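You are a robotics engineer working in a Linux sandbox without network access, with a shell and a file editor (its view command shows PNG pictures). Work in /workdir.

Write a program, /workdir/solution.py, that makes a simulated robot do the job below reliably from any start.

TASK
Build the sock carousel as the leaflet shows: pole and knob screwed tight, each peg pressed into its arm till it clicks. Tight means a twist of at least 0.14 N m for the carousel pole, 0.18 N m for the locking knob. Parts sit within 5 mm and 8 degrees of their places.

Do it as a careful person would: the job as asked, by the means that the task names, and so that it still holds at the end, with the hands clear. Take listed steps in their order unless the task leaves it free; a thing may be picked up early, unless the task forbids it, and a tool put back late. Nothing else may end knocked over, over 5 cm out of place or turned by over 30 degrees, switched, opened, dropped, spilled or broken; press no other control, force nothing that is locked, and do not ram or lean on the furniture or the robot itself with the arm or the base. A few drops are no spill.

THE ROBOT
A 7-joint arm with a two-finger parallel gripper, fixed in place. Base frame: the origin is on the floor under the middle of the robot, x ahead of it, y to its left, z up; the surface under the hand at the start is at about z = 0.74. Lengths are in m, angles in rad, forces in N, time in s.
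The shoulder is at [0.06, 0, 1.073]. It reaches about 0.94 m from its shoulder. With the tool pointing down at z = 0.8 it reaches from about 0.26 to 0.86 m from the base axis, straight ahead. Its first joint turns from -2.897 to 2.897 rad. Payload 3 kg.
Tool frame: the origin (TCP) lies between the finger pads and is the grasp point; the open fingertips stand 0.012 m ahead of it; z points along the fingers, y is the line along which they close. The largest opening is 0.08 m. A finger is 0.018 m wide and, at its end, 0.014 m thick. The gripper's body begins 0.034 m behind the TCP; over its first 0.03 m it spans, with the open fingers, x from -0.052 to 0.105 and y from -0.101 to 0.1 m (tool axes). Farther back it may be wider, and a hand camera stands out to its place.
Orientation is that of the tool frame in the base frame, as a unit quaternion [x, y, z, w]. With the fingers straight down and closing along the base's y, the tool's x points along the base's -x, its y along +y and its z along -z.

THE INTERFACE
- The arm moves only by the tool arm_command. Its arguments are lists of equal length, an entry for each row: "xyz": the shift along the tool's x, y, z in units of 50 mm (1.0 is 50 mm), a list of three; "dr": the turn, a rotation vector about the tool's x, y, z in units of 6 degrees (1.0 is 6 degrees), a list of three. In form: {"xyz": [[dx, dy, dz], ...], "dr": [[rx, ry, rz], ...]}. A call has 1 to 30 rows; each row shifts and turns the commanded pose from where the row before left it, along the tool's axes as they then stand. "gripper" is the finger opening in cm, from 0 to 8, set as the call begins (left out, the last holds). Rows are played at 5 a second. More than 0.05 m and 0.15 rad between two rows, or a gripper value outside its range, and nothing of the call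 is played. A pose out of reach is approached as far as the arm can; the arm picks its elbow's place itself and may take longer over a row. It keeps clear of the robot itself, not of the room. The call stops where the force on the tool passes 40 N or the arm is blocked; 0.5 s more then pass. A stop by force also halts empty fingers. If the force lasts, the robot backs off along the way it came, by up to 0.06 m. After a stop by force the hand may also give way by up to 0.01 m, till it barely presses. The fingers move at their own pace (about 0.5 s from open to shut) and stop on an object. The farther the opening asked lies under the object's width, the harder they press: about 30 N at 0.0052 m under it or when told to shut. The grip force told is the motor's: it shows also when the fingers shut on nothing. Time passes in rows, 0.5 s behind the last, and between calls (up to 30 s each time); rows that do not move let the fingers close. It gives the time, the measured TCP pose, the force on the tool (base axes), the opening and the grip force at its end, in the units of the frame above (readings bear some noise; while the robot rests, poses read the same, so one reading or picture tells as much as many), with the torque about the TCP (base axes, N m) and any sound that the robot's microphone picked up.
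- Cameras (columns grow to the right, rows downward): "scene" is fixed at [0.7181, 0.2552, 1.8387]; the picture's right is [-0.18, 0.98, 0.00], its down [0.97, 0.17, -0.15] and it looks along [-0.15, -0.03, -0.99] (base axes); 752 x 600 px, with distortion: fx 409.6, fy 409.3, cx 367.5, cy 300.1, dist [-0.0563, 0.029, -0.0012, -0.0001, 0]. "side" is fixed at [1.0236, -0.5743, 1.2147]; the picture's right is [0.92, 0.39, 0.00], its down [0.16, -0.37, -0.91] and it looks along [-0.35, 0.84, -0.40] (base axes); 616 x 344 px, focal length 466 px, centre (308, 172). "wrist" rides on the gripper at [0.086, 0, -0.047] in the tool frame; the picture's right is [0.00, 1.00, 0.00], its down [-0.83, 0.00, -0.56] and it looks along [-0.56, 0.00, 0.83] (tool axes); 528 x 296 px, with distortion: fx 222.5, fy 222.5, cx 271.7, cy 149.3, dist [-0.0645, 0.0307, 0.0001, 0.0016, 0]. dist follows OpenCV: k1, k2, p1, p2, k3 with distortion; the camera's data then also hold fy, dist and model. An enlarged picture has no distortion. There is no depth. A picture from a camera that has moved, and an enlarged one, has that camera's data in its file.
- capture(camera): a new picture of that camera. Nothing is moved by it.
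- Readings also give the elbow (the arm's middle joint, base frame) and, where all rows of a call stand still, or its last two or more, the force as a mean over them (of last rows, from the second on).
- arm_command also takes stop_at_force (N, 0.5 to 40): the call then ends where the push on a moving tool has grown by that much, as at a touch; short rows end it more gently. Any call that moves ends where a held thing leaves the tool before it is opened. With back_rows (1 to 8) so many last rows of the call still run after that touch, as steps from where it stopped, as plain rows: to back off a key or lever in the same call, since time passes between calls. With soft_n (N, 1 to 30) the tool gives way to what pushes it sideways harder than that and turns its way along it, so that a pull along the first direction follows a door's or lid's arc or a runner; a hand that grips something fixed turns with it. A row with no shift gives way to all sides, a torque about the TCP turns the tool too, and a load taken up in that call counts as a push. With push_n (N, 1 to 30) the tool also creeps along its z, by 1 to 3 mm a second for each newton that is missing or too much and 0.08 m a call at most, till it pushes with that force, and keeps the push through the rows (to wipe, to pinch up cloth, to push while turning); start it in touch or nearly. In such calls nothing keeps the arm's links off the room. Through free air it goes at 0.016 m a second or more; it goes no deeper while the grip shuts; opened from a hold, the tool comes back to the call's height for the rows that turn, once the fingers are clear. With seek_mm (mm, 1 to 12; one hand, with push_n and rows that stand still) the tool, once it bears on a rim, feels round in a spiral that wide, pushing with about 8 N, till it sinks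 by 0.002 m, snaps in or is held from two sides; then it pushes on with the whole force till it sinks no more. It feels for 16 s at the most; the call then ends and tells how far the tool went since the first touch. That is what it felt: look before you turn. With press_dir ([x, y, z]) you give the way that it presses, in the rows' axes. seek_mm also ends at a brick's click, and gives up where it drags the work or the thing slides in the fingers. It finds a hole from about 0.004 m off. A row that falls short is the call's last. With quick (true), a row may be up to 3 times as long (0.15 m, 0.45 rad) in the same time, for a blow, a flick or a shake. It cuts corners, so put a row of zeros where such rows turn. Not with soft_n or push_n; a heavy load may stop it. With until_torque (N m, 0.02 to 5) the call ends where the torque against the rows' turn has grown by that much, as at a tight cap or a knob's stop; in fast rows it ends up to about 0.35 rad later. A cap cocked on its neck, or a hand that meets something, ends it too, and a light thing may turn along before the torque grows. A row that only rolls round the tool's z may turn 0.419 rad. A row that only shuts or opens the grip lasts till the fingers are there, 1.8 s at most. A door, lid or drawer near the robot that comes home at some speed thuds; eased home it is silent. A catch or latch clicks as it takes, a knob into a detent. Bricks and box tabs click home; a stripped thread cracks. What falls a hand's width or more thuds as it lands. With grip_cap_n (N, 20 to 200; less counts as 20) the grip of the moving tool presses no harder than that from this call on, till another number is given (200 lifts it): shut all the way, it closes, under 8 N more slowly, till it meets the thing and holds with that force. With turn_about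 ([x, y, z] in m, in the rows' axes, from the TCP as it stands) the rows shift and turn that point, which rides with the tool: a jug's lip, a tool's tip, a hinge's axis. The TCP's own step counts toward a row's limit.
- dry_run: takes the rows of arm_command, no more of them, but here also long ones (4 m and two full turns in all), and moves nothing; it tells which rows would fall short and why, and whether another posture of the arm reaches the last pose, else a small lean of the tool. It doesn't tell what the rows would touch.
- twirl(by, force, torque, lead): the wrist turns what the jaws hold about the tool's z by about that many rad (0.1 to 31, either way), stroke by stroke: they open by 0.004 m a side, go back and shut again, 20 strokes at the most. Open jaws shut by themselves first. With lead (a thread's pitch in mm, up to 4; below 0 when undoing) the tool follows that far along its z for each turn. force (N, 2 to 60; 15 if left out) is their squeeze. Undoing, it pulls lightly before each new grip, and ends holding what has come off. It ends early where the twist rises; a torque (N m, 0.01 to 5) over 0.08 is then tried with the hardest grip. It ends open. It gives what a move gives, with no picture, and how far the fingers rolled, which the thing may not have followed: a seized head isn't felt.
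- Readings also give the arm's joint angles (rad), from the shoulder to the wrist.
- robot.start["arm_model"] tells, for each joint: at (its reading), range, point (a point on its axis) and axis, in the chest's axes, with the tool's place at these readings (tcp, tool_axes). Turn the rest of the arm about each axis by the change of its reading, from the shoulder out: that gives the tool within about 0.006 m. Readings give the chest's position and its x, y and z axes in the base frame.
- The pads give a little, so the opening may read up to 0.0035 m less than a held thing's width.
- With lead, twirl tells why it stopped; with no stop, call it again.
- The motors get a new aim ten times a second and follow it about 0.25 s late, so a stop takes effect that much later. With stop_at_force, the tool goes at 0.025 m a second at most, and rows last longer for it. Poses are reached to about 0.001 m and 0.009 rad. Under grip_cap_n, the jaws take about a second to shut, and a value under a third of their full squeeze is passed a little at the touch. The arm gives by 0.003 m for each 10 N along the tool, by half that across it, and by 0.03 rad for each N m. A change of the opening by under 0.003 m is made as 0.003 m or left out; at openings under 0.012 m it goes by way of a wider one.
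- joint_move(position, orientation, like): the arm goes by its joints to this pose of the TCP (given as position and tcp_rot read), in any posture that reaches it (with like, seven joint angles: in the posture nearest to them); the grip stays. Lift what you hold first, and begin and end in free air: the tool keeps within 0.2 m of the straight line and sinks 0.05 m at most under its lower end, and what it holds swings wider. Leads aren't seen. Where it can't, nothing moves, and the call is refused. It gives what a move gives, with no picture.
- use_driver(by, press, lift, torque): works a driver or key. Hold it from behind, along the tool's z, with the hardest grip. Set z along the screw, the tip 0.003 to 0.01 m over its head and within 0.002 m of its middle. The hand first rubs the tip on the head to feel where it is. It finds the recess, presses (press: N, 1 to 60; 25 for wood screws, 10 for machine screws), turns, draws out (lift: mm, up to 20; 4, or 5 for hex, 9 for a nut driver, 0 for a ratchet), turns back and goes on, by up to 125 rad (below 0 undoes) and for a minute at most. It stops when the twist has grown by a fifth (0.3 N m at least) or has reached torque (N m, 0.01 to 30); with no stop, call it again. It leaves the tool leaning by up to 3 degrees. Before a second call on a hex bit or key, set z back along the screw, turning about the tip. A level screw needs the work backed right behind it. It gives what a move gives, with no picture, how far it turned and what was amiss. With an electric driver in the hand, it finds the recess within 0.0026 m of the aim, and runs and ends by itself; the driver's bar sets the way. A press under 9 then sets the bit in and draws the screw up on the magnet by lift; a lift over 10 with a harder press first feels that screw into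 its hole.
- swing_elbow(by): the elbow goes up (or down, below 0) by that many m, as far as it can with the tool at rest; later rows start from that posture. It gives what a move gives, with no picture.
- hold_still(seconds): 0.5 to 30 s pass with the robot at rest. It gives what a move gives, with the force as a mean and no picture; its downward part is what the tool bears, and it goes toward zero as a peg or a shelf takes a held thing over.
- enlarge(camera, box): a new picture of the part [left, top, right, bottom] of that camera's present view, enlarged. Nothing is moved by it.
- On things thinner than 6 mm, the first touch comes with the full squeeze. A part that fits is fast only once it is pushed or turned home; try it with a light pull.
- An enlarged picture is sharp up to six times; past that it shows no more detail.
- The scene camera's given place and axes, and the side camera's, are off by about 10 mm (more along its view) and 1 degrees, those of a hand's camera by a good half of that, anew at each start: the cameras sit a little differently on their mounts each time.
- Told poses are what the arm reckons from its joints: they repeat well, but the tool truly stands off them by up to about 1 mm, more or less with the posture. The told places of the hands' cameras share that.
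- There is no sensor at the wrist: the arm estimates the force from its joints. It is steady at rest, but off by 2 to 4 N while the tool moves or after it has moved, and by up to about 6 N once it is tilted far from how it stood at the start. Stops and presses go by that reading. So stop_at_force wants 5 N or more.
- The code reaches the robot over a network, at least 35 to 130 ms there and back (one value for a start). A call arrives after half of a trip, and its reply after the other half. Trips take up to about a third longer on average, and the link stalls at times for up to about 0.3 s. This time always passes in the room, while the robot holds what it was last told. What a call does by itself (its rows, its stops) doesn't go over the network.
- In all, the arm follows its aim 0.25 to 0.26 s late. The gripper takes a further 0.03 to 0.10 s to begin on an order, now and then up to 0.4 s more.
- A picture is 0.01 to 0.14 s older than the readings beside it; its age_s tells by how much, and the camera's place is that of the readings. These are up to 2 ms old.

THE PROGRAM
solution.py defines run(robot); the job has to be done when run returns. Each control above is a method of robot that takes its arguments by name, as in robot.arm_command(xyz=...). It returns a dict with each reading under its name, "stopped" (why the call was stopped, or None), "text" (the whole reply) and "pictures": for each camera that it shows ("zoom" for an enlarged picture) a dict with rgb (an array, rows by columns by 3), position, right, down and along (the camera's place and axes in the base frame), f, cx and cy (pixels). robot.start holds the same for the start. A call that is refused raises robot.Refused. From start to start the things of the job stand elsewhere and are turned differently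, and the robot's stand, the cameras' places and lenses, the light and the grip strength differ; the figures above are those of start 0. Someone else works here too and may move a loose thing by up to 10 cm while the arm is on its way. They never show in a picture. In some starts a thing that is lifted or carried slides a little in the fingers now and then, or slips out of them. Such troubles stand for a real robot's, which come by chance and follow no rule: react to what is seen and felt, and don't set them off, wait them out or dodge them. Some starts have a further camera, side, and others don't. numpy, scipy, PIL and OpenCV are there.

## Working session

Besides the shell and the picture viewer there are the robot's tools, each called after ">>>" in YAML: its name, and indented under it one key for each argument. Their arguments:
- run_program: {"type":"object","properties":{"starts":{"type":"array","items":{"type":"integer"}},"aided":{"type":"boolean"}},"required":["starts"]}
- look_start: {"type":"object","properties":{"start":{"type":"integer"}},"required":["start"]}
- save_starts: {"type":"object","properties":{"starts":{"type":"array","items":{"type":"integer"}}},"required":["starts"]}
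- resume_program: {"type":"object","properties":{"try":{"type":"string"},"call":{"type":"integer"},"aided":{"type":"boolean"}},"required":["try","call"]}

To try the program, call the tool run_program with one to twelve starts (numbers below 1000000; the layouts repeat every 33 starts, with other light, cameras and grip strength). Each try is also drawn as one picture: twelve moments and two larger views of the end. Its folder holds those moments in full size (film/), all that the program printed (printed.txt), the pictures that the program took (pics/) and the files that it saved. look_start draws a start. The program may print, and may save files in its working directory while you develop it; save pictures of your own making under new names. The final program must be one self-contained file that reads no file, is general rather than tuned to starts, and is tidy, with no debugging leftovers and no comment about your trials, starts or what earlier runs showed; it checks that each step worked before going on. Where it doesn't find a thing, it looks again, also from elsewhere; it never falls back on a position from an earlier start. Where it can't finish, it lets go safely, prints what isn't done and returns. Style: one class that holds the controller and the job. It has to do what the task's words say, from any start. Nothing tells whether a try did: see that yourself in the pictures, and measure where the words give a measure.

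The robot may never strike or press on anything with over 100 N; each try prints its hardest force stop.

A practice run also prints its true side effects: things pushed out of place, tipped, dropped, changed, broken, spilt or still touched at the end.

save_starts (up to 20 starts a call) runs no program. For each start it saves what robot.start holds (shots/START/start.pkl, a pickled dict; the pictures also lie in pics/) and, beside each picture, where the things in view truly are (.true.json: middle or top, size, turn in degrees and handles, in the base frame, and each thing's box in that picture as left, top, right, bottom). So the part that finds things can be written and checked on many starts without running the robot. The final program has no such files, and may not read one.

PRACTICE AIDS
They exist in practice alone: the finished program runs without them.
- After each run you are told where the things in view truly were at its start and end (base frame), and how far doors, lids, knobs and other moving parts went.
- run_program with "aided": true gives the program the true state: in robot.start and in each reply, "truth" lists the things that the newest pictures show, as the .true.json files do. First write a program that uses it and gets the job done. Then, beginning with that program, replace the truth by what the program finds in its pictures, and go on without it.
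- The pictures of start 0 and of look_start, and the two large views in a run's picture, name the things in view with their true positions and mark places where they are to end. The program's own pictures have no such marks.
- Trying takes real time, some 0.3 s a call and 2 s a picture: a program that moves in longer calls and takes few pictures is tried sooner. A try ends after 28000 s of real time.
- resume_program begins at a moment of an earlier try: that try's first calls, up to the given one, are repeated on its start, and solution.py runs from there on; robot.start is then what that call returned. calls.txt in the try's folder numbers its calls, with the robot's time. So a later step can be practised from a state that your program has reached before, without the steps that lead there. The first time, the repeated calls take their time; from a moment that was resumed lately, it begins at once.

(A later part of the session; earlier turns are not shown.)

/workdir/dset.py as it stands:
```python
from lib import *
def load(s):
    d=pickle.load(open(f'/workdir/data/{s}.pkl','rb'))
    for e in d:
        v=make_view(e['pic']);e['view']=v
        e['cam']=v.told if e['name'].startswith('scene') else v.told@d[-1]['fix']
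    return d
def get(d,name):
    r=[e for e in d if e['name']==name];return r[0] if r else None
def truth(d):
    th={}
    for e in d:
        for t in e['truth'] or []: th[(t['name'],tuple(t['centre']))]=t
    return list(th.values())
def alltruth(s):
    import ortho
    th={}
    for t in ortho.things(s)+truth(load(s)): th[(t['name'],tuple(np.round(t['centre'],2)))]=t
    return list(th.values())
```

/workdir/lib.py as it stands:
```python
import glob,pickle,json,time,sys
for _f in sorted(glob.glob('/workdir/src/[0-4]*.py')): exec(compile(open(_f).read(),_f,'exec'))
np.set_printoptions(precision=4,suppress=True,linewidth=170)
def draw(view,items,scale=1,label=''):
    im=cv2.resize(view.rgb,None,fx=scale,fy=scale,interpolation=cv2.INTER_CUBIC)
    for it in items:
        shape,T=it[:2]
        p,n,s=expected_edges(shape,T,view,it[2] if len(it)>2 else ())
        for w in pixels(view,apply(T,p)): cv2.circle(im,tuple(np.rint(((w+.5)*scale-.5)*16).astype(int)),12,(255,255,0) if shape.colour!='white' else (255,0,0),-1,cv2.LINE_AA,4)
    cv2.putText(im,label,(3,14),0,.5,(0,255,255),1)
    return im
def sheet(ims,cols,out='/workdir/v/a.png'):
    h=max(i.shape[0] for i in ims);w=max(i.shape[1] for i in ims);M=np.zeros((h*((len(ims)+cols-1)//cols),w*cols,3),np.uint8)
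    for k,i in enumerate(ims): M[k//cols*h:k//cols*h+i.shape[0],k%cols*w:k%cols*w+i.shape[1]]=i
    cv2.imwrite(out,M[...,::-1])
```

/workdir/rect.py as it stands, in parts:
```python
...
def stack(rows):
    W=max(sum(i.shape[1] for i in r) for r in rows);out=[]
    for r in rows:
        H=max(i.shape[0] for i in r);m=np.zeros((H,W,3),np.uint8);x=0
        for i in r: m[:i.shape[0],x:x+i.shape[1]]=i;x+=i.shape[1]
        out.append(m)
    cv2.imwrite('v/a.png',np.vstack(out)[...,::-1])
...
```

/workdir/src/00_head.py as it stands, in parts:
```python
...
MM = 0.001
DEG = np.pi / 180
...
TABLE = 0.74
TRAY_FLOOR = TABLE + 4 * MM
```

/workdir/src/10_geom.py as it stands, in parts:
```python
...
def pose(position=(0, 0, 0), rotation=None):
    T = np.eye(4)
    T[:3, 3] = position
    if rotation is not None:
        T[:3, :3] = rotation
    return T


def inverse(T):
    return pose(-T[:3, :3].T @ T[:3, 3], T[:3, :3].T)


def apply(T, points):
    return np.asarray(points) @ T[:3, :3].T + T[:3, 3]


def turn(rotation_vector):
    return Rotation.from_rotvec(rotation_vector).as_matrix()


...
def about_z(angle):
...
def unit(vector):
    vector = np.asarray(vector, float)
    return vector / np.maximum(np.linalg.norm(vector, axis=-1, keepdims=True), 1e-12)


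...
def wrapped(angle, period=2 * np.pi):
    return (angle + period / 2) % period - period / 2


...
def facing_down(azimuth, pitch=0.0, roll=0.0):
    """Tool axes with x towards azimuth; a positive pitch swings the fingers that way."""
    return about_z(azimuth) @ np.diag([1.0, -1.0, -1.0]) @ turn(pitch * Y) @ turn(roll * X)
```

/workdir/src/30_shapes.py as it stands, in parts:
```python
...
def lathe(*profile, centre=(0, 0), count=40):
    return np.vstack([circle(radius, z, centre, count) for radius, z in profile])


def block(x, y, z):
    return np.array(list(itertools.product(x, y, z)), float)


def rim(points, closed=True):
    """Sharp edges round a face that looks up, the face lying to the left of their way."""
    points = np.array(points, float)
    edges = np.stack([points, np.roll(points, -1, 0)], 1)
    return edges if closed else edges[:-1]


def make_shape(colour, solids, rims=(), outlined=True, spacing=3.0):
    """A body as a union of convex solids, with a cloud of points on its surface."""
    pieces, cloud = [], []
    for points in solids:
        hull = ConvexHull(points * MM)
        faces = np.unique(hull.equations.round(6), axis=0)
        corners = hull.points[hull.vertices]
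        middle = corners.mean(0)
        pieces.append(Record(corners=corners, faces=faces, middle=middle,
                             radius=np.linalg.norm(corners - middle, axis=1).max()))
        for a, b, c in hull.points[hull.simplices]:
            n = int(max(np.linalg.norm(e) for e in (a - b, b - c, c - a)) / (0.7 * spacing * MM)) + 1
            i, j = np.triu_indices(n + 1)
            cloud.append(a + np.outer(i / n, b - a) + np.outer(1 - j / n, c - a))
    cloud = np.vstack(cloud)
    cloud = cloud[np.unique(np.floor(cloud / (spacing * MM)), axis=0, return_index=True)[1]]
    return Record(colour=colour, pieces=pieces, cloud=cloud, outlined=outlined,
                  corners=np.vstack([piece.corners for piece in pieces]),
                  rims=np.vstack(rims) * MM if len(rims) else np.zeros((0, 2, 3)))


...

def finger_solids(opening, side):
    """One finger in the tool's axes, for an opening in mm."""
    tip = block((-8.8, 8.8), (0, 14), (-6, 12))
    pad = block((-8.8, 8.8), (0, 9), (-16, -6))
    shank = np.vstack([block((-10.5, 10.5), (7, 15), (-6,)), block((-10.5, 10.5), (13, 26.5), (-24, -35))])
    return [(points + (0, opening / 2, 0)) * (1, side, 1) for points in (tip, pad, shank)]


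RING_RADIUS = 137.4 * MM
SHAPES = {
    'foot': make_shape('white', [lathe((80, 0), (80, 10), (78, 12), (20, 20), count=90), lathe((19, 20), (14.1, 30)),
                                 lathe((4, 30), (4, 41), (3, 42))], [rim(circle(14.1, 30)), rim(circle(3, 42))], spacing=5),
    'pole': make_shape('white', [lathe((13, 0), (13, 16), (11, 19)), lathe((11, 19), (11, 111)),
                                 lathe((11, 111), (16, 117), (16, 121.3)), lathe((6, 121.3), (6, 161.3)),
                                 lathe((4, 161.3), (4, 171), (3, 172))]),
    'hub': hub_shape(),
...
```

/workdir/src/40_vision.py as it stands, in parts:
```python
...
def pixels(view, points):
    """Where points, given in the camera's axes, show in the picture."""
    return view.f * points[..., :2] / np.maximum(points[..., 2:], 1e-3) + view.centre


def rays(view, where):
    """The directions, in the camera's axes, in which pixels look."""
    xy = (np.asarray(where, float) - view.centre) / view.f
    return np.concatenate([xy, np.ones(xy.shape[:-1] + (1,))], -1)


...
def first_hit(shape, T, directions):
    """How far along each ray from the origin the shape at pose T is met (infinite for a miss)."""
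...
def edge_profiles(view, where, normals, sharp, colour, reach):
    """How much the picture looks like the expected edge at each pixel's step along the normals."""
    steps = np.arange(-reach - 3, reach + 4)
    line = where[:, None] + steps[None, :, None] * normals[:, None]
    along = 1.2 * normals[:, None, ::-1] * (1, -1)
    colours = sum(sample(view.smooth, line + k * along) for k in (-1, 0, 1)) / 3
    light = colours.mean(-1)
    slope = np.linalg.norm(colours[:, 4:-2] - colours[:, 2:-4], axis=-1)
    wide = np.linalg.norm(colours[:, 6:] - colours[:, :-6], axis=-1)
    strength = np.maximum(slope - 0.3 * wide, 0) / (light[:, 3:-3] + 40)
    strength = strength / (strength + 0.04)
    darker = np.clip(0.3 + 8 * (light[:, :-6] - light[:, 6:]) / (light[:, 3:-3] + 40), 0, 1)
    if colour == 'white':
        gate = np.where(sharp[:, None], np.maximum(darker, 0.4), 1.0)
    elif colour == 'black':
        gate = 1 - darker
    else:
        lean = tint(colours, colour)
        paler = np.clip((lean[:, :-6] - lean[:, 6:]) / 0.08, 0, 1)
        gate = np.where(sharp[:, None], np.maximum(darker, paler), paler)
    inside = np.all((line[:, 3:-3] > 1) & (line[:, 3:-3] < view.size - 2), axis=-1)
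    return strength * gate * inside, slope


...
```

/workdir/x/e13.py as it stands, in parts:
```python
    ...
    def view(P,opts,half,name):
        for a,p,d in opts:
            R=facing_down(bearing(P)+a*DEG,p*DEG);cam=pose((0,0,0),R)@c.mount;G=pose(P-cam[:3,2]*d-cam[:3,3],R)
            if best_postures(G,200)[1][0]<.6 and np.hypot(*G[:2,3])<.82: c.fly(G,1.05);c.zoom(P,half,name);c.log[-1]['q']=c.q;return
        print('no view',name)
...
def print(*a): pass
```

View /workdir/v/a.png

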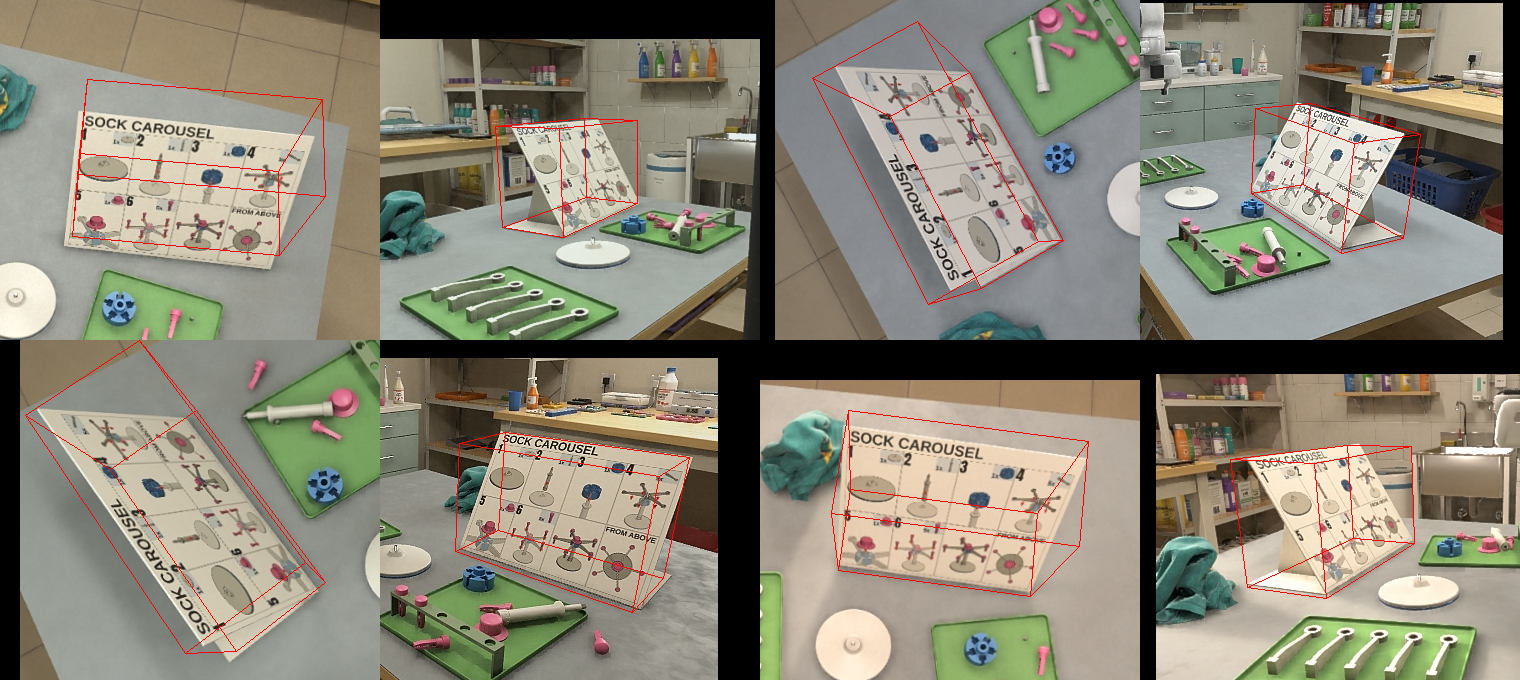

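```bash
cd /workdir; python3 - <<'E'
import re
s=open('src/30_shapes.py').read()
s=s.replace('''def finger_solids(''','''def tray_shape(half_width, with_rack):
    x, y = half_width, 150
    solids = [block((-x, x), (-y, y), (0, 4))]
    for side in (1, -1):
        solids += [block((side * x, side * (x - 3)), (-y, y), (4, 12)), block((-x, x), (side * y, side * (y - 3)), (4, 12))]
    if not with_rack:
        return make_shape('green', solids, floor=4.5)
    near, far = RACK_LINE - 11.8, RACK_LINE + 11.8
    solids += [block((-117, 117), (near, far), (47.5, 54)), lathe((4, 4), (4, 14), centre=(70, 105), count=8)]
    solids += [block((side * 117, side * 113.4), (near, far), (4, 47.5)) for side in (1, -1)]
    rims = [rim([(-117, near, 54), (117, near, 54), (117, far, 54), (-117, far, 54)])]
    return make_shape('green', solids, rims, floor=4.5)


def leaflet_shape():
    face = np.vstack([block((-210, 210), (-96.5, -93), (0,)), block((-210, 210), (39, 42.5), (265,))])
    return make_shape('print', [face], spacing=8)


def finger_solids(''')
s=s.replace('''outlined=True, spacing=3.0):
    """A body as a union of convex solids, with a cloud of points on its surface."""''','''outlined=True, spacing=3.0, floor=-np.inf):
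    """A body as a union of convex solids, with a cloud of points on its surface above floor."""''')
s=s.replace('''    cloud = np.vstack(cloud)
''','''    cloud = np.vstack(cloud)
    cloud = cloud[cloud[:, 2] > floor * MM]
''')
s=s.replace('''RING_RADIUS = 137.4 * MM
SHAPES = {
''','''RING_RADIUS = 137.4 * MM
RACK_LINE = -104.8
SHAPES = {
    'arm tray': tray_shape(110, False),
    'peg tray': tray_shape(124.6, True),
    'leaflet': leaflet_shape(),
''')
open('src/30_shapes.py','w').write(s)
s=open('src/40_vision.py').read()
s=s.replace("""    if colour == 'white':
        gate""","""    if colour in ('white', 'print'):
        gate""")
open('src/40_vision.py','w').write(s)
E
cat > src/45_spot.py <<'E'


# ---------------------------------------------------------------- finding things

def ramp(values, low, high):
    return np.clip((values - low) / (high - low), 0, 1)


def evidence(view, kind, scale):
    """For each pixel, from 0 to 1, how much it looks like that kind of thing; scale is in pixels a metre."""
    def morph(image, operation, width):
        size = int(width * scale) // 2 * 2 + 3
        return cv2.morphologyEx(image, operation, np.ones((size, size), np.uint8))

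    r, g, b = np.moveaxis(view.smooth, -1, 0)
    total, palest, colour = r + g + b + 30, view.smooth.min(-1), SHAPES[kind].colour
    grey = ramp(palest / (view.smooth.max(-1) + 1), 0.62, 0.76)
    if colour == 'pink':
        return ramp((r - g) / total, 0.09, 0.18) * ramp((b - g) / total, -0.04, 0)
    if colour == 'blue':
        return ramp((b - r) / total, 0.1, 0.2) * ramp((b - g) / total, 0.02, 0.07)
    if colour == 'green':
        return morph(ramp((g - np.maximum(r, b)) / total, 0.04, 0.09), cv2.MORPH_CLOSE, 0.07)
    if colour == 'print':
        paper = morph(r, cv2.MORPH_CLOSE, 0.012)
        return morph(ramp((paper - r) / (paper + 20), 0.07, 0.14), cv2.MORPH_CLOSE, 0.045) * morph(grey, cv2.MORPH_CLOSE, 0.02)
    light = r + palest
    ground = morph(light, cv2.MORPH_OPEN, 0.19 if kind == 'foot' else 0.04)
    return grey * ramp((light - ground) / (light + 40), 0.08, 0.2)


def make_stance(kind, tilt):
    """A way of resting on the ground, with probe points inside the thing and just around it."""
    shape, chance = SHAPES[kind], np.random.default_rng(0)
    rotation = turn(np.array(tilt) * DEG)
    inner = []
    for piece in shape.pieces:
        points = chance.uniform(piece.corners.min(0), piece.corners.max(0), (4000, 3))
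        inner.append(points[(points @ piece.faces[:, :3].T + piece.faces[:, 3]).max(1) < -1.2 * MM])
    inner = np.vstack(inner[:1] if shape.colour == 'green' else inner)
    size = np.ptp(inner, axis=0).max()
    step = max(4 * MM, size / 30)
    inner = inner[np.unique(np.floor(inner / step), axis=0, return_index=True)[1]]
    corners = shape.corners @ rotation.T
    middle = np.append((inner @ rotation.T).mean(0)[:2], corners[:, 2].min())
    rest = pose(-middle, rotation)
    inner = apply(rest, inner)
    outer = inner[chance.integers(len(inner), size=3000)] + 2 * step * unit(chance.normal(size=(3000, 3)) * (1, 1, 0))
    outer = outer[cKDTree(inner[:, :2]).query(outer[:, :2])[0] > 1.7 * step]
    spread = np.ptp(np.linalg.norm(outer[:, :2], axis=1))
    return Record(kind=kind, rest=rest, step=step, inner=chance.permutation(inner)[:120], outer=outer[:80],
                  yaws=np.arange(0, 360, 10 if spread > 15 * MM else 360) * DEG)


def depth_map(view, bodies):
    """How far the nearest of the bodies (shapes posed in the camera's axes) is at each pixel."""
    width, height = view.size
    directions = rays(view, np.stack(np.meshgrid(np.arange(0, width, 2), np.arange(0, height, 2)), -1).reshape(-1, 2))
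    depth = np.full(len(directions), 9.0)
    for shape, T in bodies:
        depth = np.minimum(depth, first_hit(shape, T, directions))
    depth = cv2.resize(depth.reshape((height + 1) // 2, -1), (int(width), int(height)), interpolation=cv2.INTER_NEAREST)
    return cv2.erode(depth, np.ones((3, 3), np.uint8))


def probe(view, sign, depth, points):
    """The evidence at points (in the camera's axes), and which of them can be seen at all."""
    where = np.rint(pixels(view, points)).astype(int)
    inside = np.all((where >= 0) & (where < view.size), axis=-1)
    column, row = np.moveaxis(np.clip(where, 0, view.size - 1), -1, 0)
    seen = inside & (points[..., 2] < depth[row, column] + 8 * MM)
    return sign[row, column] * seen, seen


def likeness(view, camera, sign, depth, stance, places):
    """How well a stance explains the evidence at places (x, y, z, yaw)."""
    points = np.vstack([stance.inner, stance.outer]).astype(np.float32)
    into = inverse(camera)
    axes = (into[:3, :3] @ about_z(places[:, 3])).astype(np.float32)
    found, seen = probe(view, sign, depth, points @ axes.transpose(0, 2, 1) + apply(into, places[:, :3])[:, None].astype(np.float32))
    count = len(stance.inner)
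    return (found[:, :count].sum(1) / (0.75 * seen[:, :count].sum(1) + 0.25 * count)
            - 0.6 * found[:, count:].sum(1) / (seen[:, count:].sum(1) + 5))


def spot(view, camera, sign, depth, stance, ground, count=3):
    """The likeliest poses of a thing in one stance, with their scores; ground gives the height under points."""
    rows, columns = np.nonzero(sign[::2, ::2] > 0.5)
    ways = rays(view, np.stack([columns, rows], 1) * 2) @ camera[:3, :3].T
    ways = ways[ways[:, 2] < -0.2]
    height = stance.inner[:, 2].mean()
    seeds = camera[:3, 3] + ways * ((TRAY_FLOOR + height - camera[2, 3]) / ways[:, 2:])
    seeds = np.unique(np.rint(seeds / (1.5 * stance.step)), axis=0) * 1.5 * stance.step
    seeds[:, 2] = ground(seeds)
    seeds = seeds[np.isfinite(seeds[:, 2])]
    if not len(seeds):
        return []
    chance = np.random.default_rng(0)
    seeds = chance.permutation(seeds)[:1500]
    places = np.vstack([np.column_stack([seeds, np.full(len(seeds), yaw)]) for yaw in stance.yaws])
    scores = np.concatenate([likeness(view, camera, sign, depth, stance, part) for part in np.array_split(places, len(stance.yaws))])
    found = []
    for _ in range(count):
        best = places[scores.argmax()]
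        near = np.linalg.norm(places[:, :2] - best[:2], axis=1) < 5 * stance.step
        scores[near & (np.abs(wrapped(places[:, 3] - best[3])) < 35 * DEG)] = -1
        for size in (2, 1, 0.5):
            trials = best + size * chance.normal(size=(150, 4)) * (stance.step, stance.step, 0, 4 * DEG)
            trials[0] = best
            trials[:, 2] = ground(trials[:, :3])
            trials = trials[np.isfinite(trials[:, 2])]
            trial_scores = likeness(view, camera, sign, depth, stance, trials)
            best = trials[trial_scores.argmax()]
        found.append((trial_scores.max(), pose(best[:3], about_z(best[3])) @ stance.rest))
    return found


TILTS = {'arm tray': [(0, 0, 0)], 'peg tray': [(0, 0, 0)], 'leaflet': [(0, 0, 0)], 'foot': [(0, 0, 0)],
         'pole': [(0, 0, 0), (0, 88.4, 0)], 'hub': [(0, 0, 0)], 'arm': [(0, 0, 0)], 'knob': [(0, 0, 0)], 'peg': [(0, 82, 0)]}
STANCES = {kind: [make_stance(kind, tilt) for tilt in tilts] for kind, tilts in TILTS.items()}
E
cat > t.py <<'E'
import time;t0=time.time()
from dset import *
print(time.time()-t0)
for k,v in STANCES.items(): print(k,len(SHAPES[k].cloud),[(len(s.inner),len(s.outer),len(s.yaws),round(s.step,4)) for s in v])
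ims=[]
for s,n in ((4,'pegs2'),(8,'pegs0'),(13,'pegs1'),(10,'arms')):
    e=get(load(s),n);v=e['view'];sc=v.f/((e['cam'][2,3]-TABLE)/-e['cam'][2,2])
    ims.append(v.rgb)
    ims.append((np.stack([evidence(v,k,sc) for k in('peg','peg tray','hub')],-1)*255).astype(np.uint8))
    ims.append((np.stack([evidence(v,k,sc) for k in('pole','pole','leaflet')],-1)*255).astype(np.uint8))
sheet(ims,3)
E
python3 t.py
```

```text
1.9419987201690674
arm tray 2816 [(120, 80, 36, np.float64(0.0099))]
peg tray 5324 [(120, 80, 36, np.float64(0.0099))]
leaflet 3230 [(20, 80, 36, np.float64(0.0113))]
foot 1963 [(120, 36, 1, np.float64(0.0052))]
pole 1671 [(120, 50, 1, np.float64(0.0057)), (120, 80, 36, np.float64(0.0057))]
hub 1629 [(120, 57, 1, 0.004)]
arm 953 [(120, 80, 36, np.float64(0.0044))]
knob 1116 [(120, 33, 1, 0.004)]
peg 428 [(120, 80, 36, 0.004)]
```

View /workdir/v/a.png

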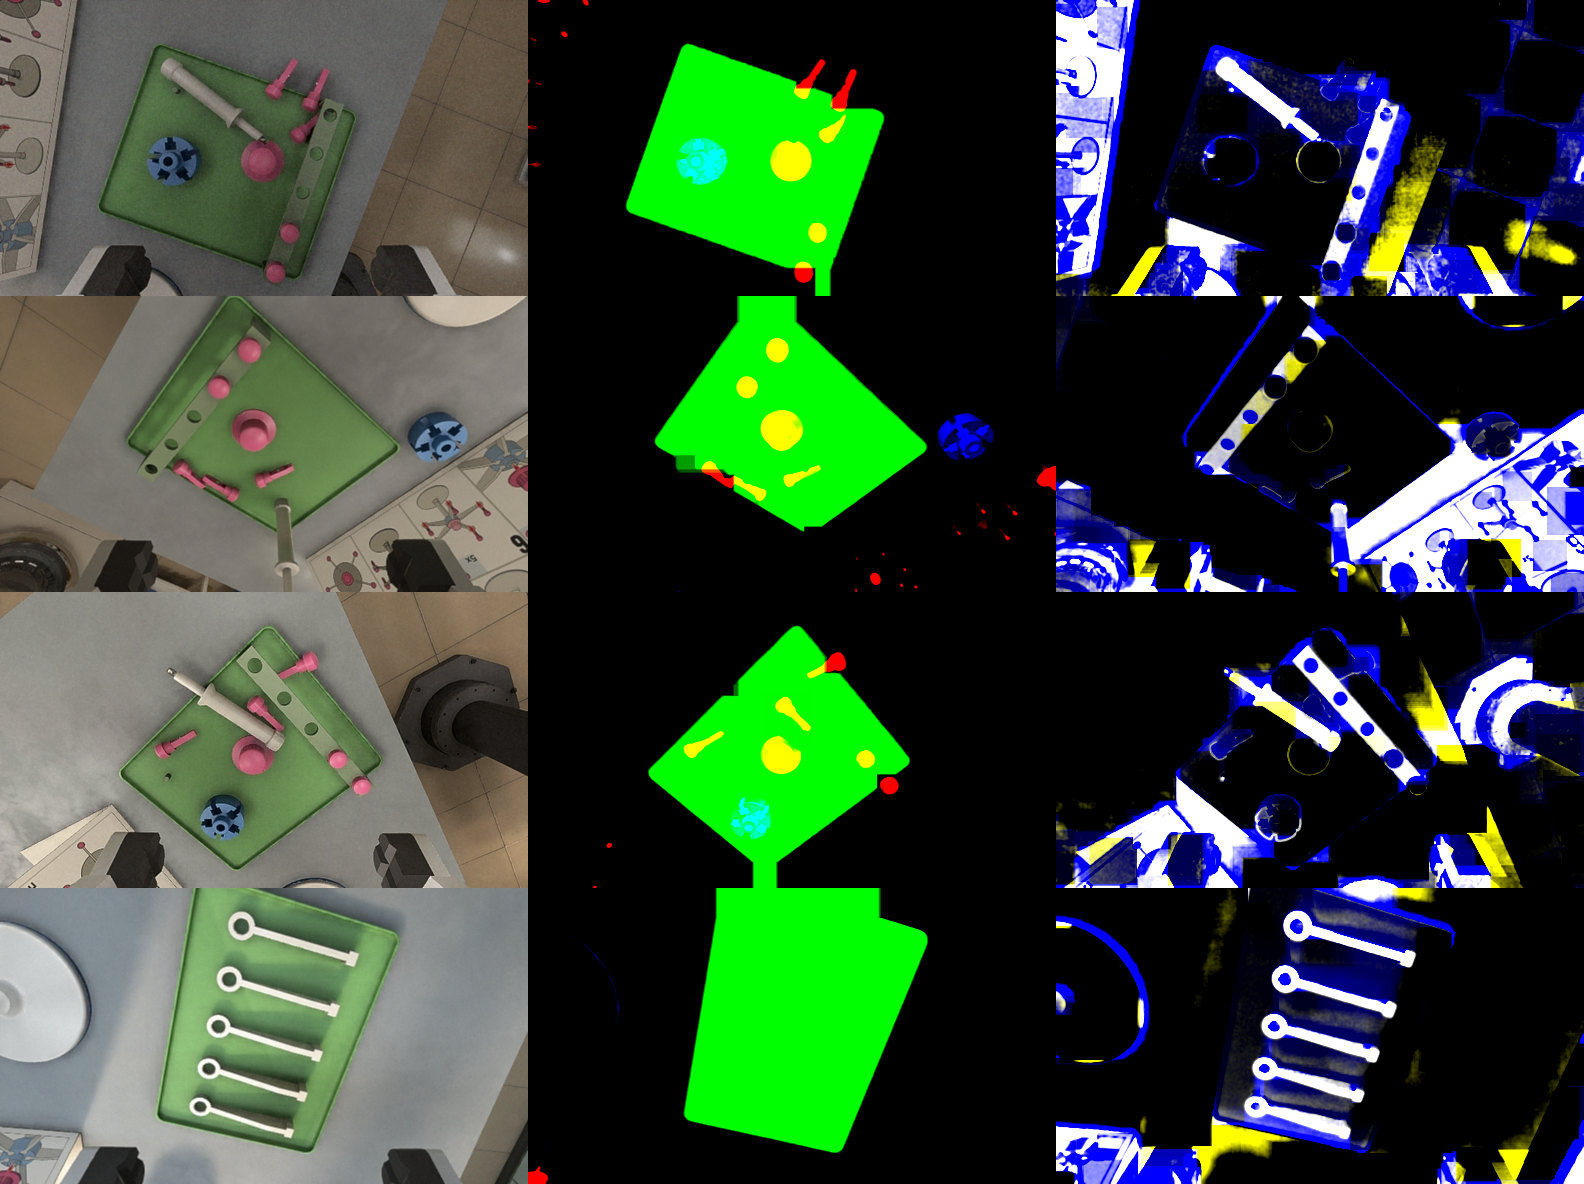

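```bash
cd /workdir; cat x/e8.py | cut -c1-260; grep -v "^  fit" runs/009_start16/printed.txt | cut -c1-150 | head -60; grep -h twirl runs/01[2-6]_start16/printed.txt | cut -c1-260
```

```text
def job(c):
    c.pics=pickle.load(open('/workdir/shots/16/start.pkl','rb'))['pictures'];c.fix=nudged(np.eye(4),[0.0033,0.0052,0.0073,-0.0071,-0.0036,-0.0025])
    F=np.array([.4494,.384,.74]);hub=pose(F+.1513*Z,about_z(35.6*DEG))
    mids=[[0.262,0.605],[0.223,0.566],[0.183,0.526],[0.143,0.487],[0.104,0.447]]
    offs=[(0,0),(0,.0008),(.0008,0),(0,-.0014),(-.0014,0)]
    for k in range(5):
        arm=pose([*mids[k],.744],about_z(-45*DEG))@pose([-.083,0,0])
        gs=[pose([.05,0,.0145],facing_down(np.pi,p*DEG)) for p in(0,-15,15,-25,25)]
        q,cost=best_postures([arm@g for g in gs],200);print(cost,q[:,6]);g=gs[np.argmin(cost+[0,.1,.1,.2,.2])]
        c.grip(30);c.fly(shifted(arm@g@pose([-.03,0,0]),.09*Z),1.0)
        arm=c.measure('arm',arm,c.zoom(apply(arm,[.083,0,.01]),.08,'arm'),[.003,.003,.0005,.002,.002,.02])
        c.move(shifted(arm@g,.03*Z));c.move(arm@g,stop_at_force=10);c.grip(0);c.say('grip');held=inverse(c.tool)@arm
        slot=hub@pose([0,0,.005],about_z(2*72*DEG))
        c.fly(shifted(slot@inverse(held),.027*Z),1.0)
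        v=c.zoom(apply(slot,[.012,0,.027]),.04,'hover')
        A=c.measure('arm',c.tool@held,v,[.001,.0003,.001,.003,.01,.003],reach=.002,others=[('pole',pose(F+.03*Z))]);held=inverse(c.tool)@A
        H=c.measure('hub',hub,v,[.002,.002,.0005,.002,.002,.04],others=[('arm',A),('pole',pose(F+.03*Z))]);slot=H@inverse(hub)@slot;hub=H
        print('rel',apply(inverse(slot)@A,[.02,0,0])*1e3,turn_between(slot,A)/DEG)
        c.move(shifted(slot,.0245*Z)@pose([*offs[k],0])@inverse(held));print('pre',apply(inverse(slot)@c.tool@held,[.02,0,0])*1e3)
        c.move(shifted(c.aim,-.028*Z),step=.004,stop_at_force=7);c.say('touch');print(apply(inverse(slot)@c.tool@held,[.02,0,0])*1e3)
        if apply(inverse(slot)@c.tool@held,[.02,0,0])[2]>.004:
            c.cmd([(0,0,0)]*3,push_n=6,seek_mm=2,press_dir=(-c.tool[2,:3]).tolist());c.aim=c.tool.copy();c.say('seek');print(apply(inverse(slot)@c.tool@held,[.02,0,0])*1e3)
        if k<4:
            c.move(shifted(c.aim,.002*Z))
            c.follow([pose(F+about_z(-a*DEG)@(c.aim[:3,3]-F),about_z(-a*DEG)@c.aim[:3,:3]) for a in range(6,73,6)]);c.say('spin')
        c.grip(30);c.move(shifted(c.aim,.06*Z));c.side(F+.15*Z,.1,'in');print(c.tr('hub')[0]['yaw'],[(t['centre'],t['yaw'],t['tilt']) for t in c.tr('carousel arm') if t['centre'][2]>.8])
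        hub=c.measure('hub',hub,c.zoom(F+.17*Z,.045,'hubon'),[.002,.002,.001,.002,.002,.1]);print(bearing(hub[:3,0])/DEG)
roll Mz 0.1 F [-0.6, -0.7, 0.6] pole -6.0 foot 40.0 rel -46.0 [0.449, 0.384, 0.761] None
[0.45   0.3842 0.74  ]
grip t 154.0 p [449.8 383.6 868. ] F [-1.6, -3.8, 1.1] M [0.22, 0.07, -0.01] o 0.0211 30.7 | ['mean force: [-1.44, -3.33, 1.14]']
cw Mz 0.11 F [-1.5, -3.9, -0.2] pole -8.0 foot 40.0 rel -48.0 [0.449, 0.384, 0.761] None
cw Mz 0.14 F [-1.0, -5.3, 0.6] pole -10.0 foot 40.0 rel -50.0 [0.449, 0.384, 0.761] None
cw Mz 0.19 F [-0.5, -5.5, -1.2] pole -12.0 foot 40.0 rel -52.0 [0.449, 0.384, 0.761] None
cw Mz 0.18 F [-0.5, -4.0, 0.4] pole -14.0 foot 40.0 rel -54.0 [0.449, 0.384, 0.761] None
cw Mz 0.03 F [-2.8, -5.9, 0.1] pole -16.0 foot 40.0 rel -56.0 [0.449, 0.384, 0.761] None
cw Mz 0.38 F [-1.9, -5.4, -0.5] pole -17.0 foot 40.0 rel -57.0 [0.449, 0.384, 0.761] None
cw Mz 0.43 F [-1.3, -3.9, 0.6] pole -17.0 foot 39.0 rel -56.0 [0.449, 0.384, 0.761] None
cw Mz 0.36 F [-3.0, -3.8, -1.0] pole -17.0 foot 39.0 rel -56.0 [0.449, 0.384, 0.761] None
cw Mz 0.27 F [-5.2, -5.2, -0.1] pole -17.0 foot 39.0 rel -56.0 [0.449, 0.384, 0.761] None
cw Mz 0.2 F [-2.9, -5.6, 0.6] pole -17.0 foot 39.0 rel -56.0 [0.449, 0.384, 0.761] None
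cw Mz 0.31 F [-3.1, -6.5, 0.4] pole -17.0 foot 39.0 rel -56.0 [0.449, 0.384, 0.761] None
cw Mz 0.22 F [-0.6, -5.0, 0.1] pole -17.0 foot 39.0 rel -56.0 [0.449, 0.384, 0.761] None
cw Mz 0.23 F [-2.1, -5.5, 0.5] pole -17.0 foot 39.0 rel -56.0 [0.449, 0.384, 0.761] None
cw Mz 0.3 F [-2.4, -6.7, 0.2] pole -17.0 foot 39.0 rel -56.0 [0.449, 0.384, 0.761] None
ccw Mz -0.16 F [1.1, -4.7, -0.1] pole -16.0 foot 40.0 rel -56.0 [0.45, 0.385, 0.761] None
ccw Mz -0.3 F [0.8, -2.0, 0.0] pole -14.0 foot 40.0 rel -54.0 [0.45, 0.385, 0.761] None
ccw Mz -0.35 F [0.9, -1.5, 1.6] pole -12.0 foot 40.0 rel -52.0 [0.45, 0.385, 0.761] None
ccw Mz -0.23 F [1.5, -0.6, 1.6] pole -10.0 foot 40.0 rel -50.0 [0.45, 0.385, 0.761] None
ccw Mz -0.34 F [1.0, -2.9, 0.0] pole -8.0 foot 40.0 rel -48.0 [0.45, 0.385, 0.761] None
ccw Mz -0.24 F [2.1, -1.7, -0.5] pole -6.0 foot 40.0 rel -46.0 [0.45, 0.385, 0.761] None
ccw Mz -0.21 F [2.6, -0.9, -0.8] pole -4.0 foot 40.0 rel -44.0 [0.45, 0.385, 0.761] None
ccw Mz -0.31 F [1.8, -2.1, -0.9] pole -2.0 foot 40.0 rel -42.0 [0.45, 0.385, 0.761] None
ccw Mz -0.31 F [2.2, -1.9, -0.4] pole 0.0 foot 40.0 rel -40.0 [0.45, 0.385, 0.761] None
ccw Mz -0.14 F [2.1, 0.4, 0.3] pole 2.0 foot 40.0 rel -38.0 [0.45, 0.385, 0.761] None
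cw Mz 0.22 F [1.6, -2.0, 0.0] pole 1.0 foot 40.0 rel -39.0 [0.45, 0.385, 0.761] None
cw Mz 0.07 F [2.7, -2.4, 0.1] pole -1.0 foot 40.0 rel -41.0 [0.45, 0.385, 0.761] None
cw Mz 0.04 F [2.3, -1.2, -0.6] pole -3.0 foot 40.0 rel -43.0 [0.45, 0.385, 0.761] None
cw Mz 0.05 F [2.7, -3.8, -0.7] pole -5.0 foot 40.0 rel -45.0 [0.45, 0.385, 0.761] None
cw Mz 0.03 F [2.1, -2.6, -0.6] pole -7.0 foot 40.0 rel -47.0 [0.45, 0.384, 0.761] None
cw Mz 0.09 F [3.5, -3.2, -0.2] pole -9.0 foot 40.0 rel -49.0 [0.45, 0.384, 0.761] None
cw Mz -0.04 F [-0.4, -5.6, -0.6] pole -11.0 foot 40.0 rel -51.0 [0.45, 0.384, 0.761] None
cw Mz 0.09 F [0.6, -4.9, -0.3] pole -13.0 foot 40.0 rel -53.0 [0.45, 0.384, 0.761] None
cw Mz 0.18 F [1.6, -3.7, -1.0] pole -15.0 foot 40.0 rel -55.0 [0.45, 0.384, 0.761] None
cw Mz 0.15 F [1.7, -3.1, -0.5] pole -16.0 foot 40.0 rel -56.0 [0.45, 0.384, 0.761] None
end Mz -0.1 F [-1.1, -2.2, -2.6] pole -16.0 foot 40.0 rel -56.0 [0.45, 0.384, 0.761] None
grip t 194.5 p [735.1 282.7 786.8] F [-0.9, -0.2, 2.3] M [-0.18, 0.01, 0.01] o 0.023 31.3 | ['mean force: [-0.91, -0.08, 2.33]']
[[-0.9968 -0.08   -0.0024 -0.    ]
 [-0.08    0.9968 -0.0004 -0.0002]
 [ 0.0024 -0.0002 -1.      0.0411]
 [ 0.      0.      0.      1.    ]]
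[0.4492 0.3841 0.77  ]
pre t 199.7 p [448.7 384.  986.6] F [-1.0, 1.0, 2.2] M [-0.08, 0.02, 0.02] o 0.023 30.8 | []
touch t 203.0 p [449.3 383.6 932.8] F [-2.7, -0.6, 1.9] M [0.07, -0.07, 0.17] o 0.023 31.4 | ["stopped in row 12: the force on the tool changed by as 
[ 0.0002 -0.0007  0.1217]
[{'name': 'slotted hub', 'centre': [0.45, 0.384, 0.91], 'size': [0.064, 0.064, 0.04], 'yaw': 36.0, 'tilt': 0, 'foot_top_z': [0.89, 0.93]}]
[[ 0.8129 -0.5824 -0.0003  0.4494]
 [ 0.5824  0.8129 -0.0005  0.384 ]
 [ 0.0005  0.0002  1.      0.8922]
 [ 0.      0.      0.      1.    ]]
twirl t 448.3 p [450.3 384.3 942.1] F [-1.4, 0.3, 0.5] M [-0.21, -0.02, -0.06] o 0.0577 0.1 | ['mean force: [-1.38, 0.25, 0.56]', 'fingers rolled: 6.004', 'strokes: 3']
twirl t 478.5 p [449.1 384.1 940.9] F [0.3, -0.7, 1.2] M [-0.06, 0.23, -0.02] o 0.0577 0.0 | ['mean force: [0.31, -0.73, 1.15]', 'fingers rolled: 6.004', 'strokes: 3']
twirl t 511.0 p [449.6 383.8 940.1] F [-2.8, -1.4, 1.3] M [0.1, 0.0, -0.06] o 0.0577 0.0 | ['mean force: [-2.67, -1.38, 1.22]', 'fingers rolled: 6.004', 'strokes: 3']
twirl t 543.5 p [449.1 383.9 939.5] F [-1.0, -0.8, 0.9] M [-0.07, 0.18, 0.01] o 0.0577 0.0 | ['mean force: [-0.78, -0.86, 0.86]', 'fingers rolled: 6.004', 'strokes: 3']
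twirl t 574.9 p [449.6 384.  939. ] F [0.1, -0.7, 1.5] M [0.01, -0.01, -0.09] o 0.0577 0.0 | ['mean force: [0.08, -0.65, 1.46]', 'fingers rolled: 6.004', 'strokes: 4']
twirl t 638.2 p [449.6 384.1 938.4] F [0.0, -0.3, 2.1] M [-0.23, 0.14, 0.01] o 0.0577 0.1 | ['mean force: [-0.36, -0.29, 1.76]', 'fingers rolled: 6.004', 'strokes: 8']
twirl t 678.0 q7 -108 Mz 0.07 F [-0.6, -0.3, 0.7] 0.0 [165.0, 113.0, -28.0, 28.0] [0.44, 0.386, 0.933] the twist at the wrist rose to the torque asked for ['strokes: 3', 'stopped: the twist at the wrist rose to the torque asked for']
```

```bash
cd /workdir; cat > src/47_hand.py <<'E'


# ---------------------------------------------------------------- the hand and its grasps

# Boxes (x, x, y, y, z, z in mm) in the tool's axes, mirrored in y. All but the fingers carry a margin.
PALM = [(-25, 25, -104, 104, -50, -32), (-34, 34, -104, 104, -104, -48), (-54, 0, -20, 20, -88, -38),
        (0, 108, -26, 26, -104, -32), (-50, 50, -50, 50, -240, -104)]
FINGER = [(-8.8, 8.8, 0, 14, -6, 12), (-10.5, 10.5, 0, 20, -15, -6), (-10.5, 10.5, 0, 26.5, -34, -15)]


def hand_boxes(opening):
    limits = np.array(PALM + FINGER, float).reshape(-1, 3, 2) * MM
    limits[len(PALM):, 1] += opening / 2
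    return limits.mean(2), (limits[..., 1] - limits[..., 0]) / 2


def hand_distance(points, opening):
    """How near points, given in the tool's axes, come to the hand (below zero inside it, 30 mm at most)."""
    points = np.column_stack([points[:, 0], np.abs(points[:, 1]), points[:, 2]])
    points = points[np.all((points > (-0.085, -1, -0.27)) & (points < (0.14, 0.135, 0.045)), axis=1)]
    middles, halves = hand_boxes(opening)
    beyond = np.abs(points[:, None] - middles) - halves
    return (np.linalg.norm(np.maximum(beyond, 0), axis=2) + np.minimum(beyond.max(2), 0)).min(initial=0.03)


def hand_corners(opening):
    middles, halves = hand_boxes(opening)
    corners = (middles[:, None] + halves[:, None] * block((-1, 1), (-1, 1), (-1, 1))).reshape(-1, 3)
    return np.vstack([corners, corners * (1, -1, 1)])


def make_grasps(kind, sites):
    """Tool poses in the part's axes that close on a site (point, width, roll of the jaws, cost) and touch nothing else."""
    grasps, azimuths = [], np.arange(0, 360, 180 if kind == 'arm' else 15) * DEG
    for point, width, roll, cost in sites:
        for pitch, back in itertools.product((0, 180) if roll else range(-175, 181, 5), (0, 2.5, 5, 7.5, 9.5)):
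            if pitch % 15 and not (kind in ('pole', 'peg') and 35 < abs(pitch) < 70):
                continue
            for azimuth in (azimuths if kind == 'arm' else [0]):
                axes = about_z(azimuth) @ facing_down(0, pitch * DEG, roll * DEG)
                tool = pose((point - back * axes[:, 2]) * MM, axes)
                if hand_distance(apply(inverse(tool), SHAPES[kind].cloud), (width + 2) * MM) > 0.7 * MM:
                    grasps += [(pose(rotation=about_z(a)) @ tool, width * MM, cost + 0.004 * back ** 2)
                               for a in ([0] if kind == 'arm' else azimuths)]
    tools, widths, costs = map(np.array, zip(*grasps))
    return Record(tools=tools, widths=widths, costs=costs)


SITES = {
    'pole': [((0, 0, 152), 12, 0, 0), ((0, 0, 95), 22, 0, 0.2), ((0, 0, 80), 22, 0, 0), ((0, 0, 65), 22, 0, 0),
             ((0, 0, 45), 22, 0, 0.6), ((0, 0, 137), 12, 0, 0.8)],
    'hub': [((0, 0, 35), 24, 0, 0), ((0, 0, 17), 64, 0, 0.8)],
    'arm': [((50, 0, 14), 7, 0, 0), ((70, 0, 11), 7, 0, 0.7), ((95, 0, 9), 7, 0, 1.2)],
    'knob': [((0, 0, 19), 38, 0, 0)],
    'peg': [((0, 0, 52), 22, 0, 0), ((0, 0, 37), 15.2, 0, 0.9), ((0, 0, 24), 11.6, 0, 1.2), ((0, 0, 12), 11.6, 0, 1.6),
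            ((0, 0, 30), 60, 90, 1.6)],
}
GRASPS = {kind: make_grasps(kind, sites) for kind, sites in SITES.items()}
E
cat > t.py <<'E'
import time;t0=time.time()
from dset import *
print(time.time()-t0)
for k,g in GRASPS.items():
    print(k,len(g.tools))
    n=1 if k=='arm' else 24
    D={}
    for T,w,c in zip(g.tools[::n],g.widths[::n],g.costs[::n]):
        for p,ww,r,cc in SITES[k]:
            b=-(T[:3,3]/MM-p)@T[:3,2]
            if np.linalg.norm(T[:3,3]/MM+b*T[:3,2]-p)<.01 and abs(ww-w/MM)<.01: D.setdefault(p,{}).setdefault(round(np.arctan2(T[2,0],-T[2,2])/DEG),[]).append(round(b,1))
    for p,d in D.items(): print('  ',p,{a:float(min(b)) for a,b in d.items()})
E
python3 t.py
```

```text
5.036245346069336
pole 9168
   (0, 0, 152) {-105: 9.5, -90: 0.0, -75: 0.0, -65: 0.0, -60: 0.0, -55: 0.0, -50: 0.0, -45: 0.0, -40: 0.0, -30: 0.0, -15: 0.0, 0: -10.0, 15: 0.0, 30: 0.0, 40: 0.0, 45: 0.0, 50: 0.0, 55: 0.0, 60: 0.0, 65: 0.0, 75: 0.0, 90: 0.0, 105: 0.0, 120: 7.5}
   (0, 0, 137) {0: 5.0, -105: 9.5, -90: 0.0, -75: 0.0, -65: 0.0, -60: 0.0, -55: 0.0, -50: 0.0, -45: 0.0, -40: 0.0, -30: 2.5, -15: 5.0, 15: 5.0, 30: 2.5, 40: 0.0, 45: 0.0, 50: 0.0, 55: 0.0, 60: 0.0, 65: 0.0, 75: 0.0, 90: 0.0, 105: 0.0}
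   (0, 0, 95) {-105: 7.5, -90: 0.0, -75: 0.0, -65: 0.0, -60: 2.5, -55: 7.5, 65: 5.0, 75: 0.0, 90: 0.0, 105: 0.0, 120: 7.5}
   (0, 0, 80) {-105: 2.5, -90: 0.0, -75: 0.0, -65: 0.0, -60: 2.5, -55: 7.5, 75: 0.0, 90: 0.0, 105: 0.0, 120: 9.5}
   (0, 0, 65) {-105: 0.0, -90: 0.0, -75: 0.0, -65: 2.5, -60: 5.0, -55: 9.5, 75: 0.0, 90: 0.0, 105: 0.0, 120: 7.5}
   (0, 0, 45) {-120: 2.5, -105: 0.0, -90: 0.0, -75: 0.0, -65: 0.0, 75: 5.0, 90: 0.0, 105: 0.0, 120: 0.0}
hub 2664
   (0, 0, 35) {-30: 9.5, -15: 7.5, 0: 5.0, 15: 7.5, 30: 9.5}
   (0, 0, 17) {-165: 0.0, -150: 0.0, -135: 5.0, -120: 5.0, -105: 5.0, -90: 2.5, -75: 2.5, -60: 2.5, -45: 0.0, -30: 0.0, -15: 0.0, 0: 0.0, 15: 0.0, 30: 0.0, 45: 0.0, 60: 2.5, 75: 2.5, 90: 2.5, 105: 5.0, 120: 5.0, 135: 5.0, 150: 0.0, 165: 0.0, 180: 0.0}
arm 260
   (50, 0, 14) {-165: 0.0, -150: 0.0, -45: 0.0, -30: 0.0, -15: 0.0, 0: 0.0, 15: 0.0, 30: 0.0, 45: 0.0, 150: 0.0, 165: 0.0, 180: 0.0}
   (70, 0, 11) {-165: 0.0, -150: 0.0, -135: 9.5, -30: 7.5, -15: 0.0, 0: 0.0, 15: 0.0, 30: 0.0, 45: 9.5, 150: 7.5, 165: 0.0, 180: 0.0}
   (95, 0, 9) {-165: 0.0, -150: 0.0, -135: 9.5, -45: 9.5, -30: 0.0, -15: 0.0, 0: 0.0, 15: 0.0, 30: 0.0, 45: 5.0, 150: 5.0, 165: 0.0, 180: 0.0}
knob 1368
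   (0, 0, 19) {-90: 0.0, -75: 0.0, -60: 2.5, -45: 2.5, -30: 2.5, -15: 2.5, 0: 0.0, 15: 2.5, 30: 2.5, 45: 2.5, 60: 2.5, 75: 0.0, 90: 0.0}
peg 7920
   (0, 0, 52) {-135: 9.5, -120: 0.0, -105: 0.0, -90: 0.0, -75: 0.0, -65: 0.0, -60: 0.0, -55: 0.0, -50: 0.0, -45: 0.0, -40: 0.0, -30: 0.0, -15: 0.0, 0: 0.0, 15: 0.0, 30: 0.0, 40: 0.0, 45: 0.0, 50: 0.0, 55: 0.0, 60: 0.0, 65: 0.0, 75: 0.0, 90: 0.0, 105: 0.0, 120: 0.0, 135: 2.5}
   (0, 0, 37) {-165: 7.5, -150: 7.5, -135: 7.5, -120: 9.5, -90: 2.5, 90: 2.5, 120: 9.5, 135: 9.5, 150: 7.5, 165: 7.5, 180: 7.5}
   (0, 0, 24) {-165: 2.5, -150: 5.0, -135: 5.0, -120: 5.0, -105: 0.0, -90: 0.0, -75: 2.5, 75: 2.5, 90: 0.0, 105: 0.0, 120: 5.0, 135: 5.0, 150: 5.0, 165: 2.5, 180: 2.5}
   (0, 0, 12) {180: -9.5, -165: 0.0, -150: 0.0, -135: 0.0, -120: 0.0, -105: 0.0, -90: 0.0, -75: 0.0, -65: 0.0, -60: 0.0, -55: 0.0, -50: 5.0, -45: 9.5, 45: 9.5, 50: 7.5, 55: 5.0, 60: 2.5, 65: 0.0, 75: 0.0, 90: 0.0, 105: 0.0, 120: 0.0, 135: 0.0, 150: 0.0, 165: 0.0}
   (0, 0, 30) {0: 0.0, 151: 0.0}
```

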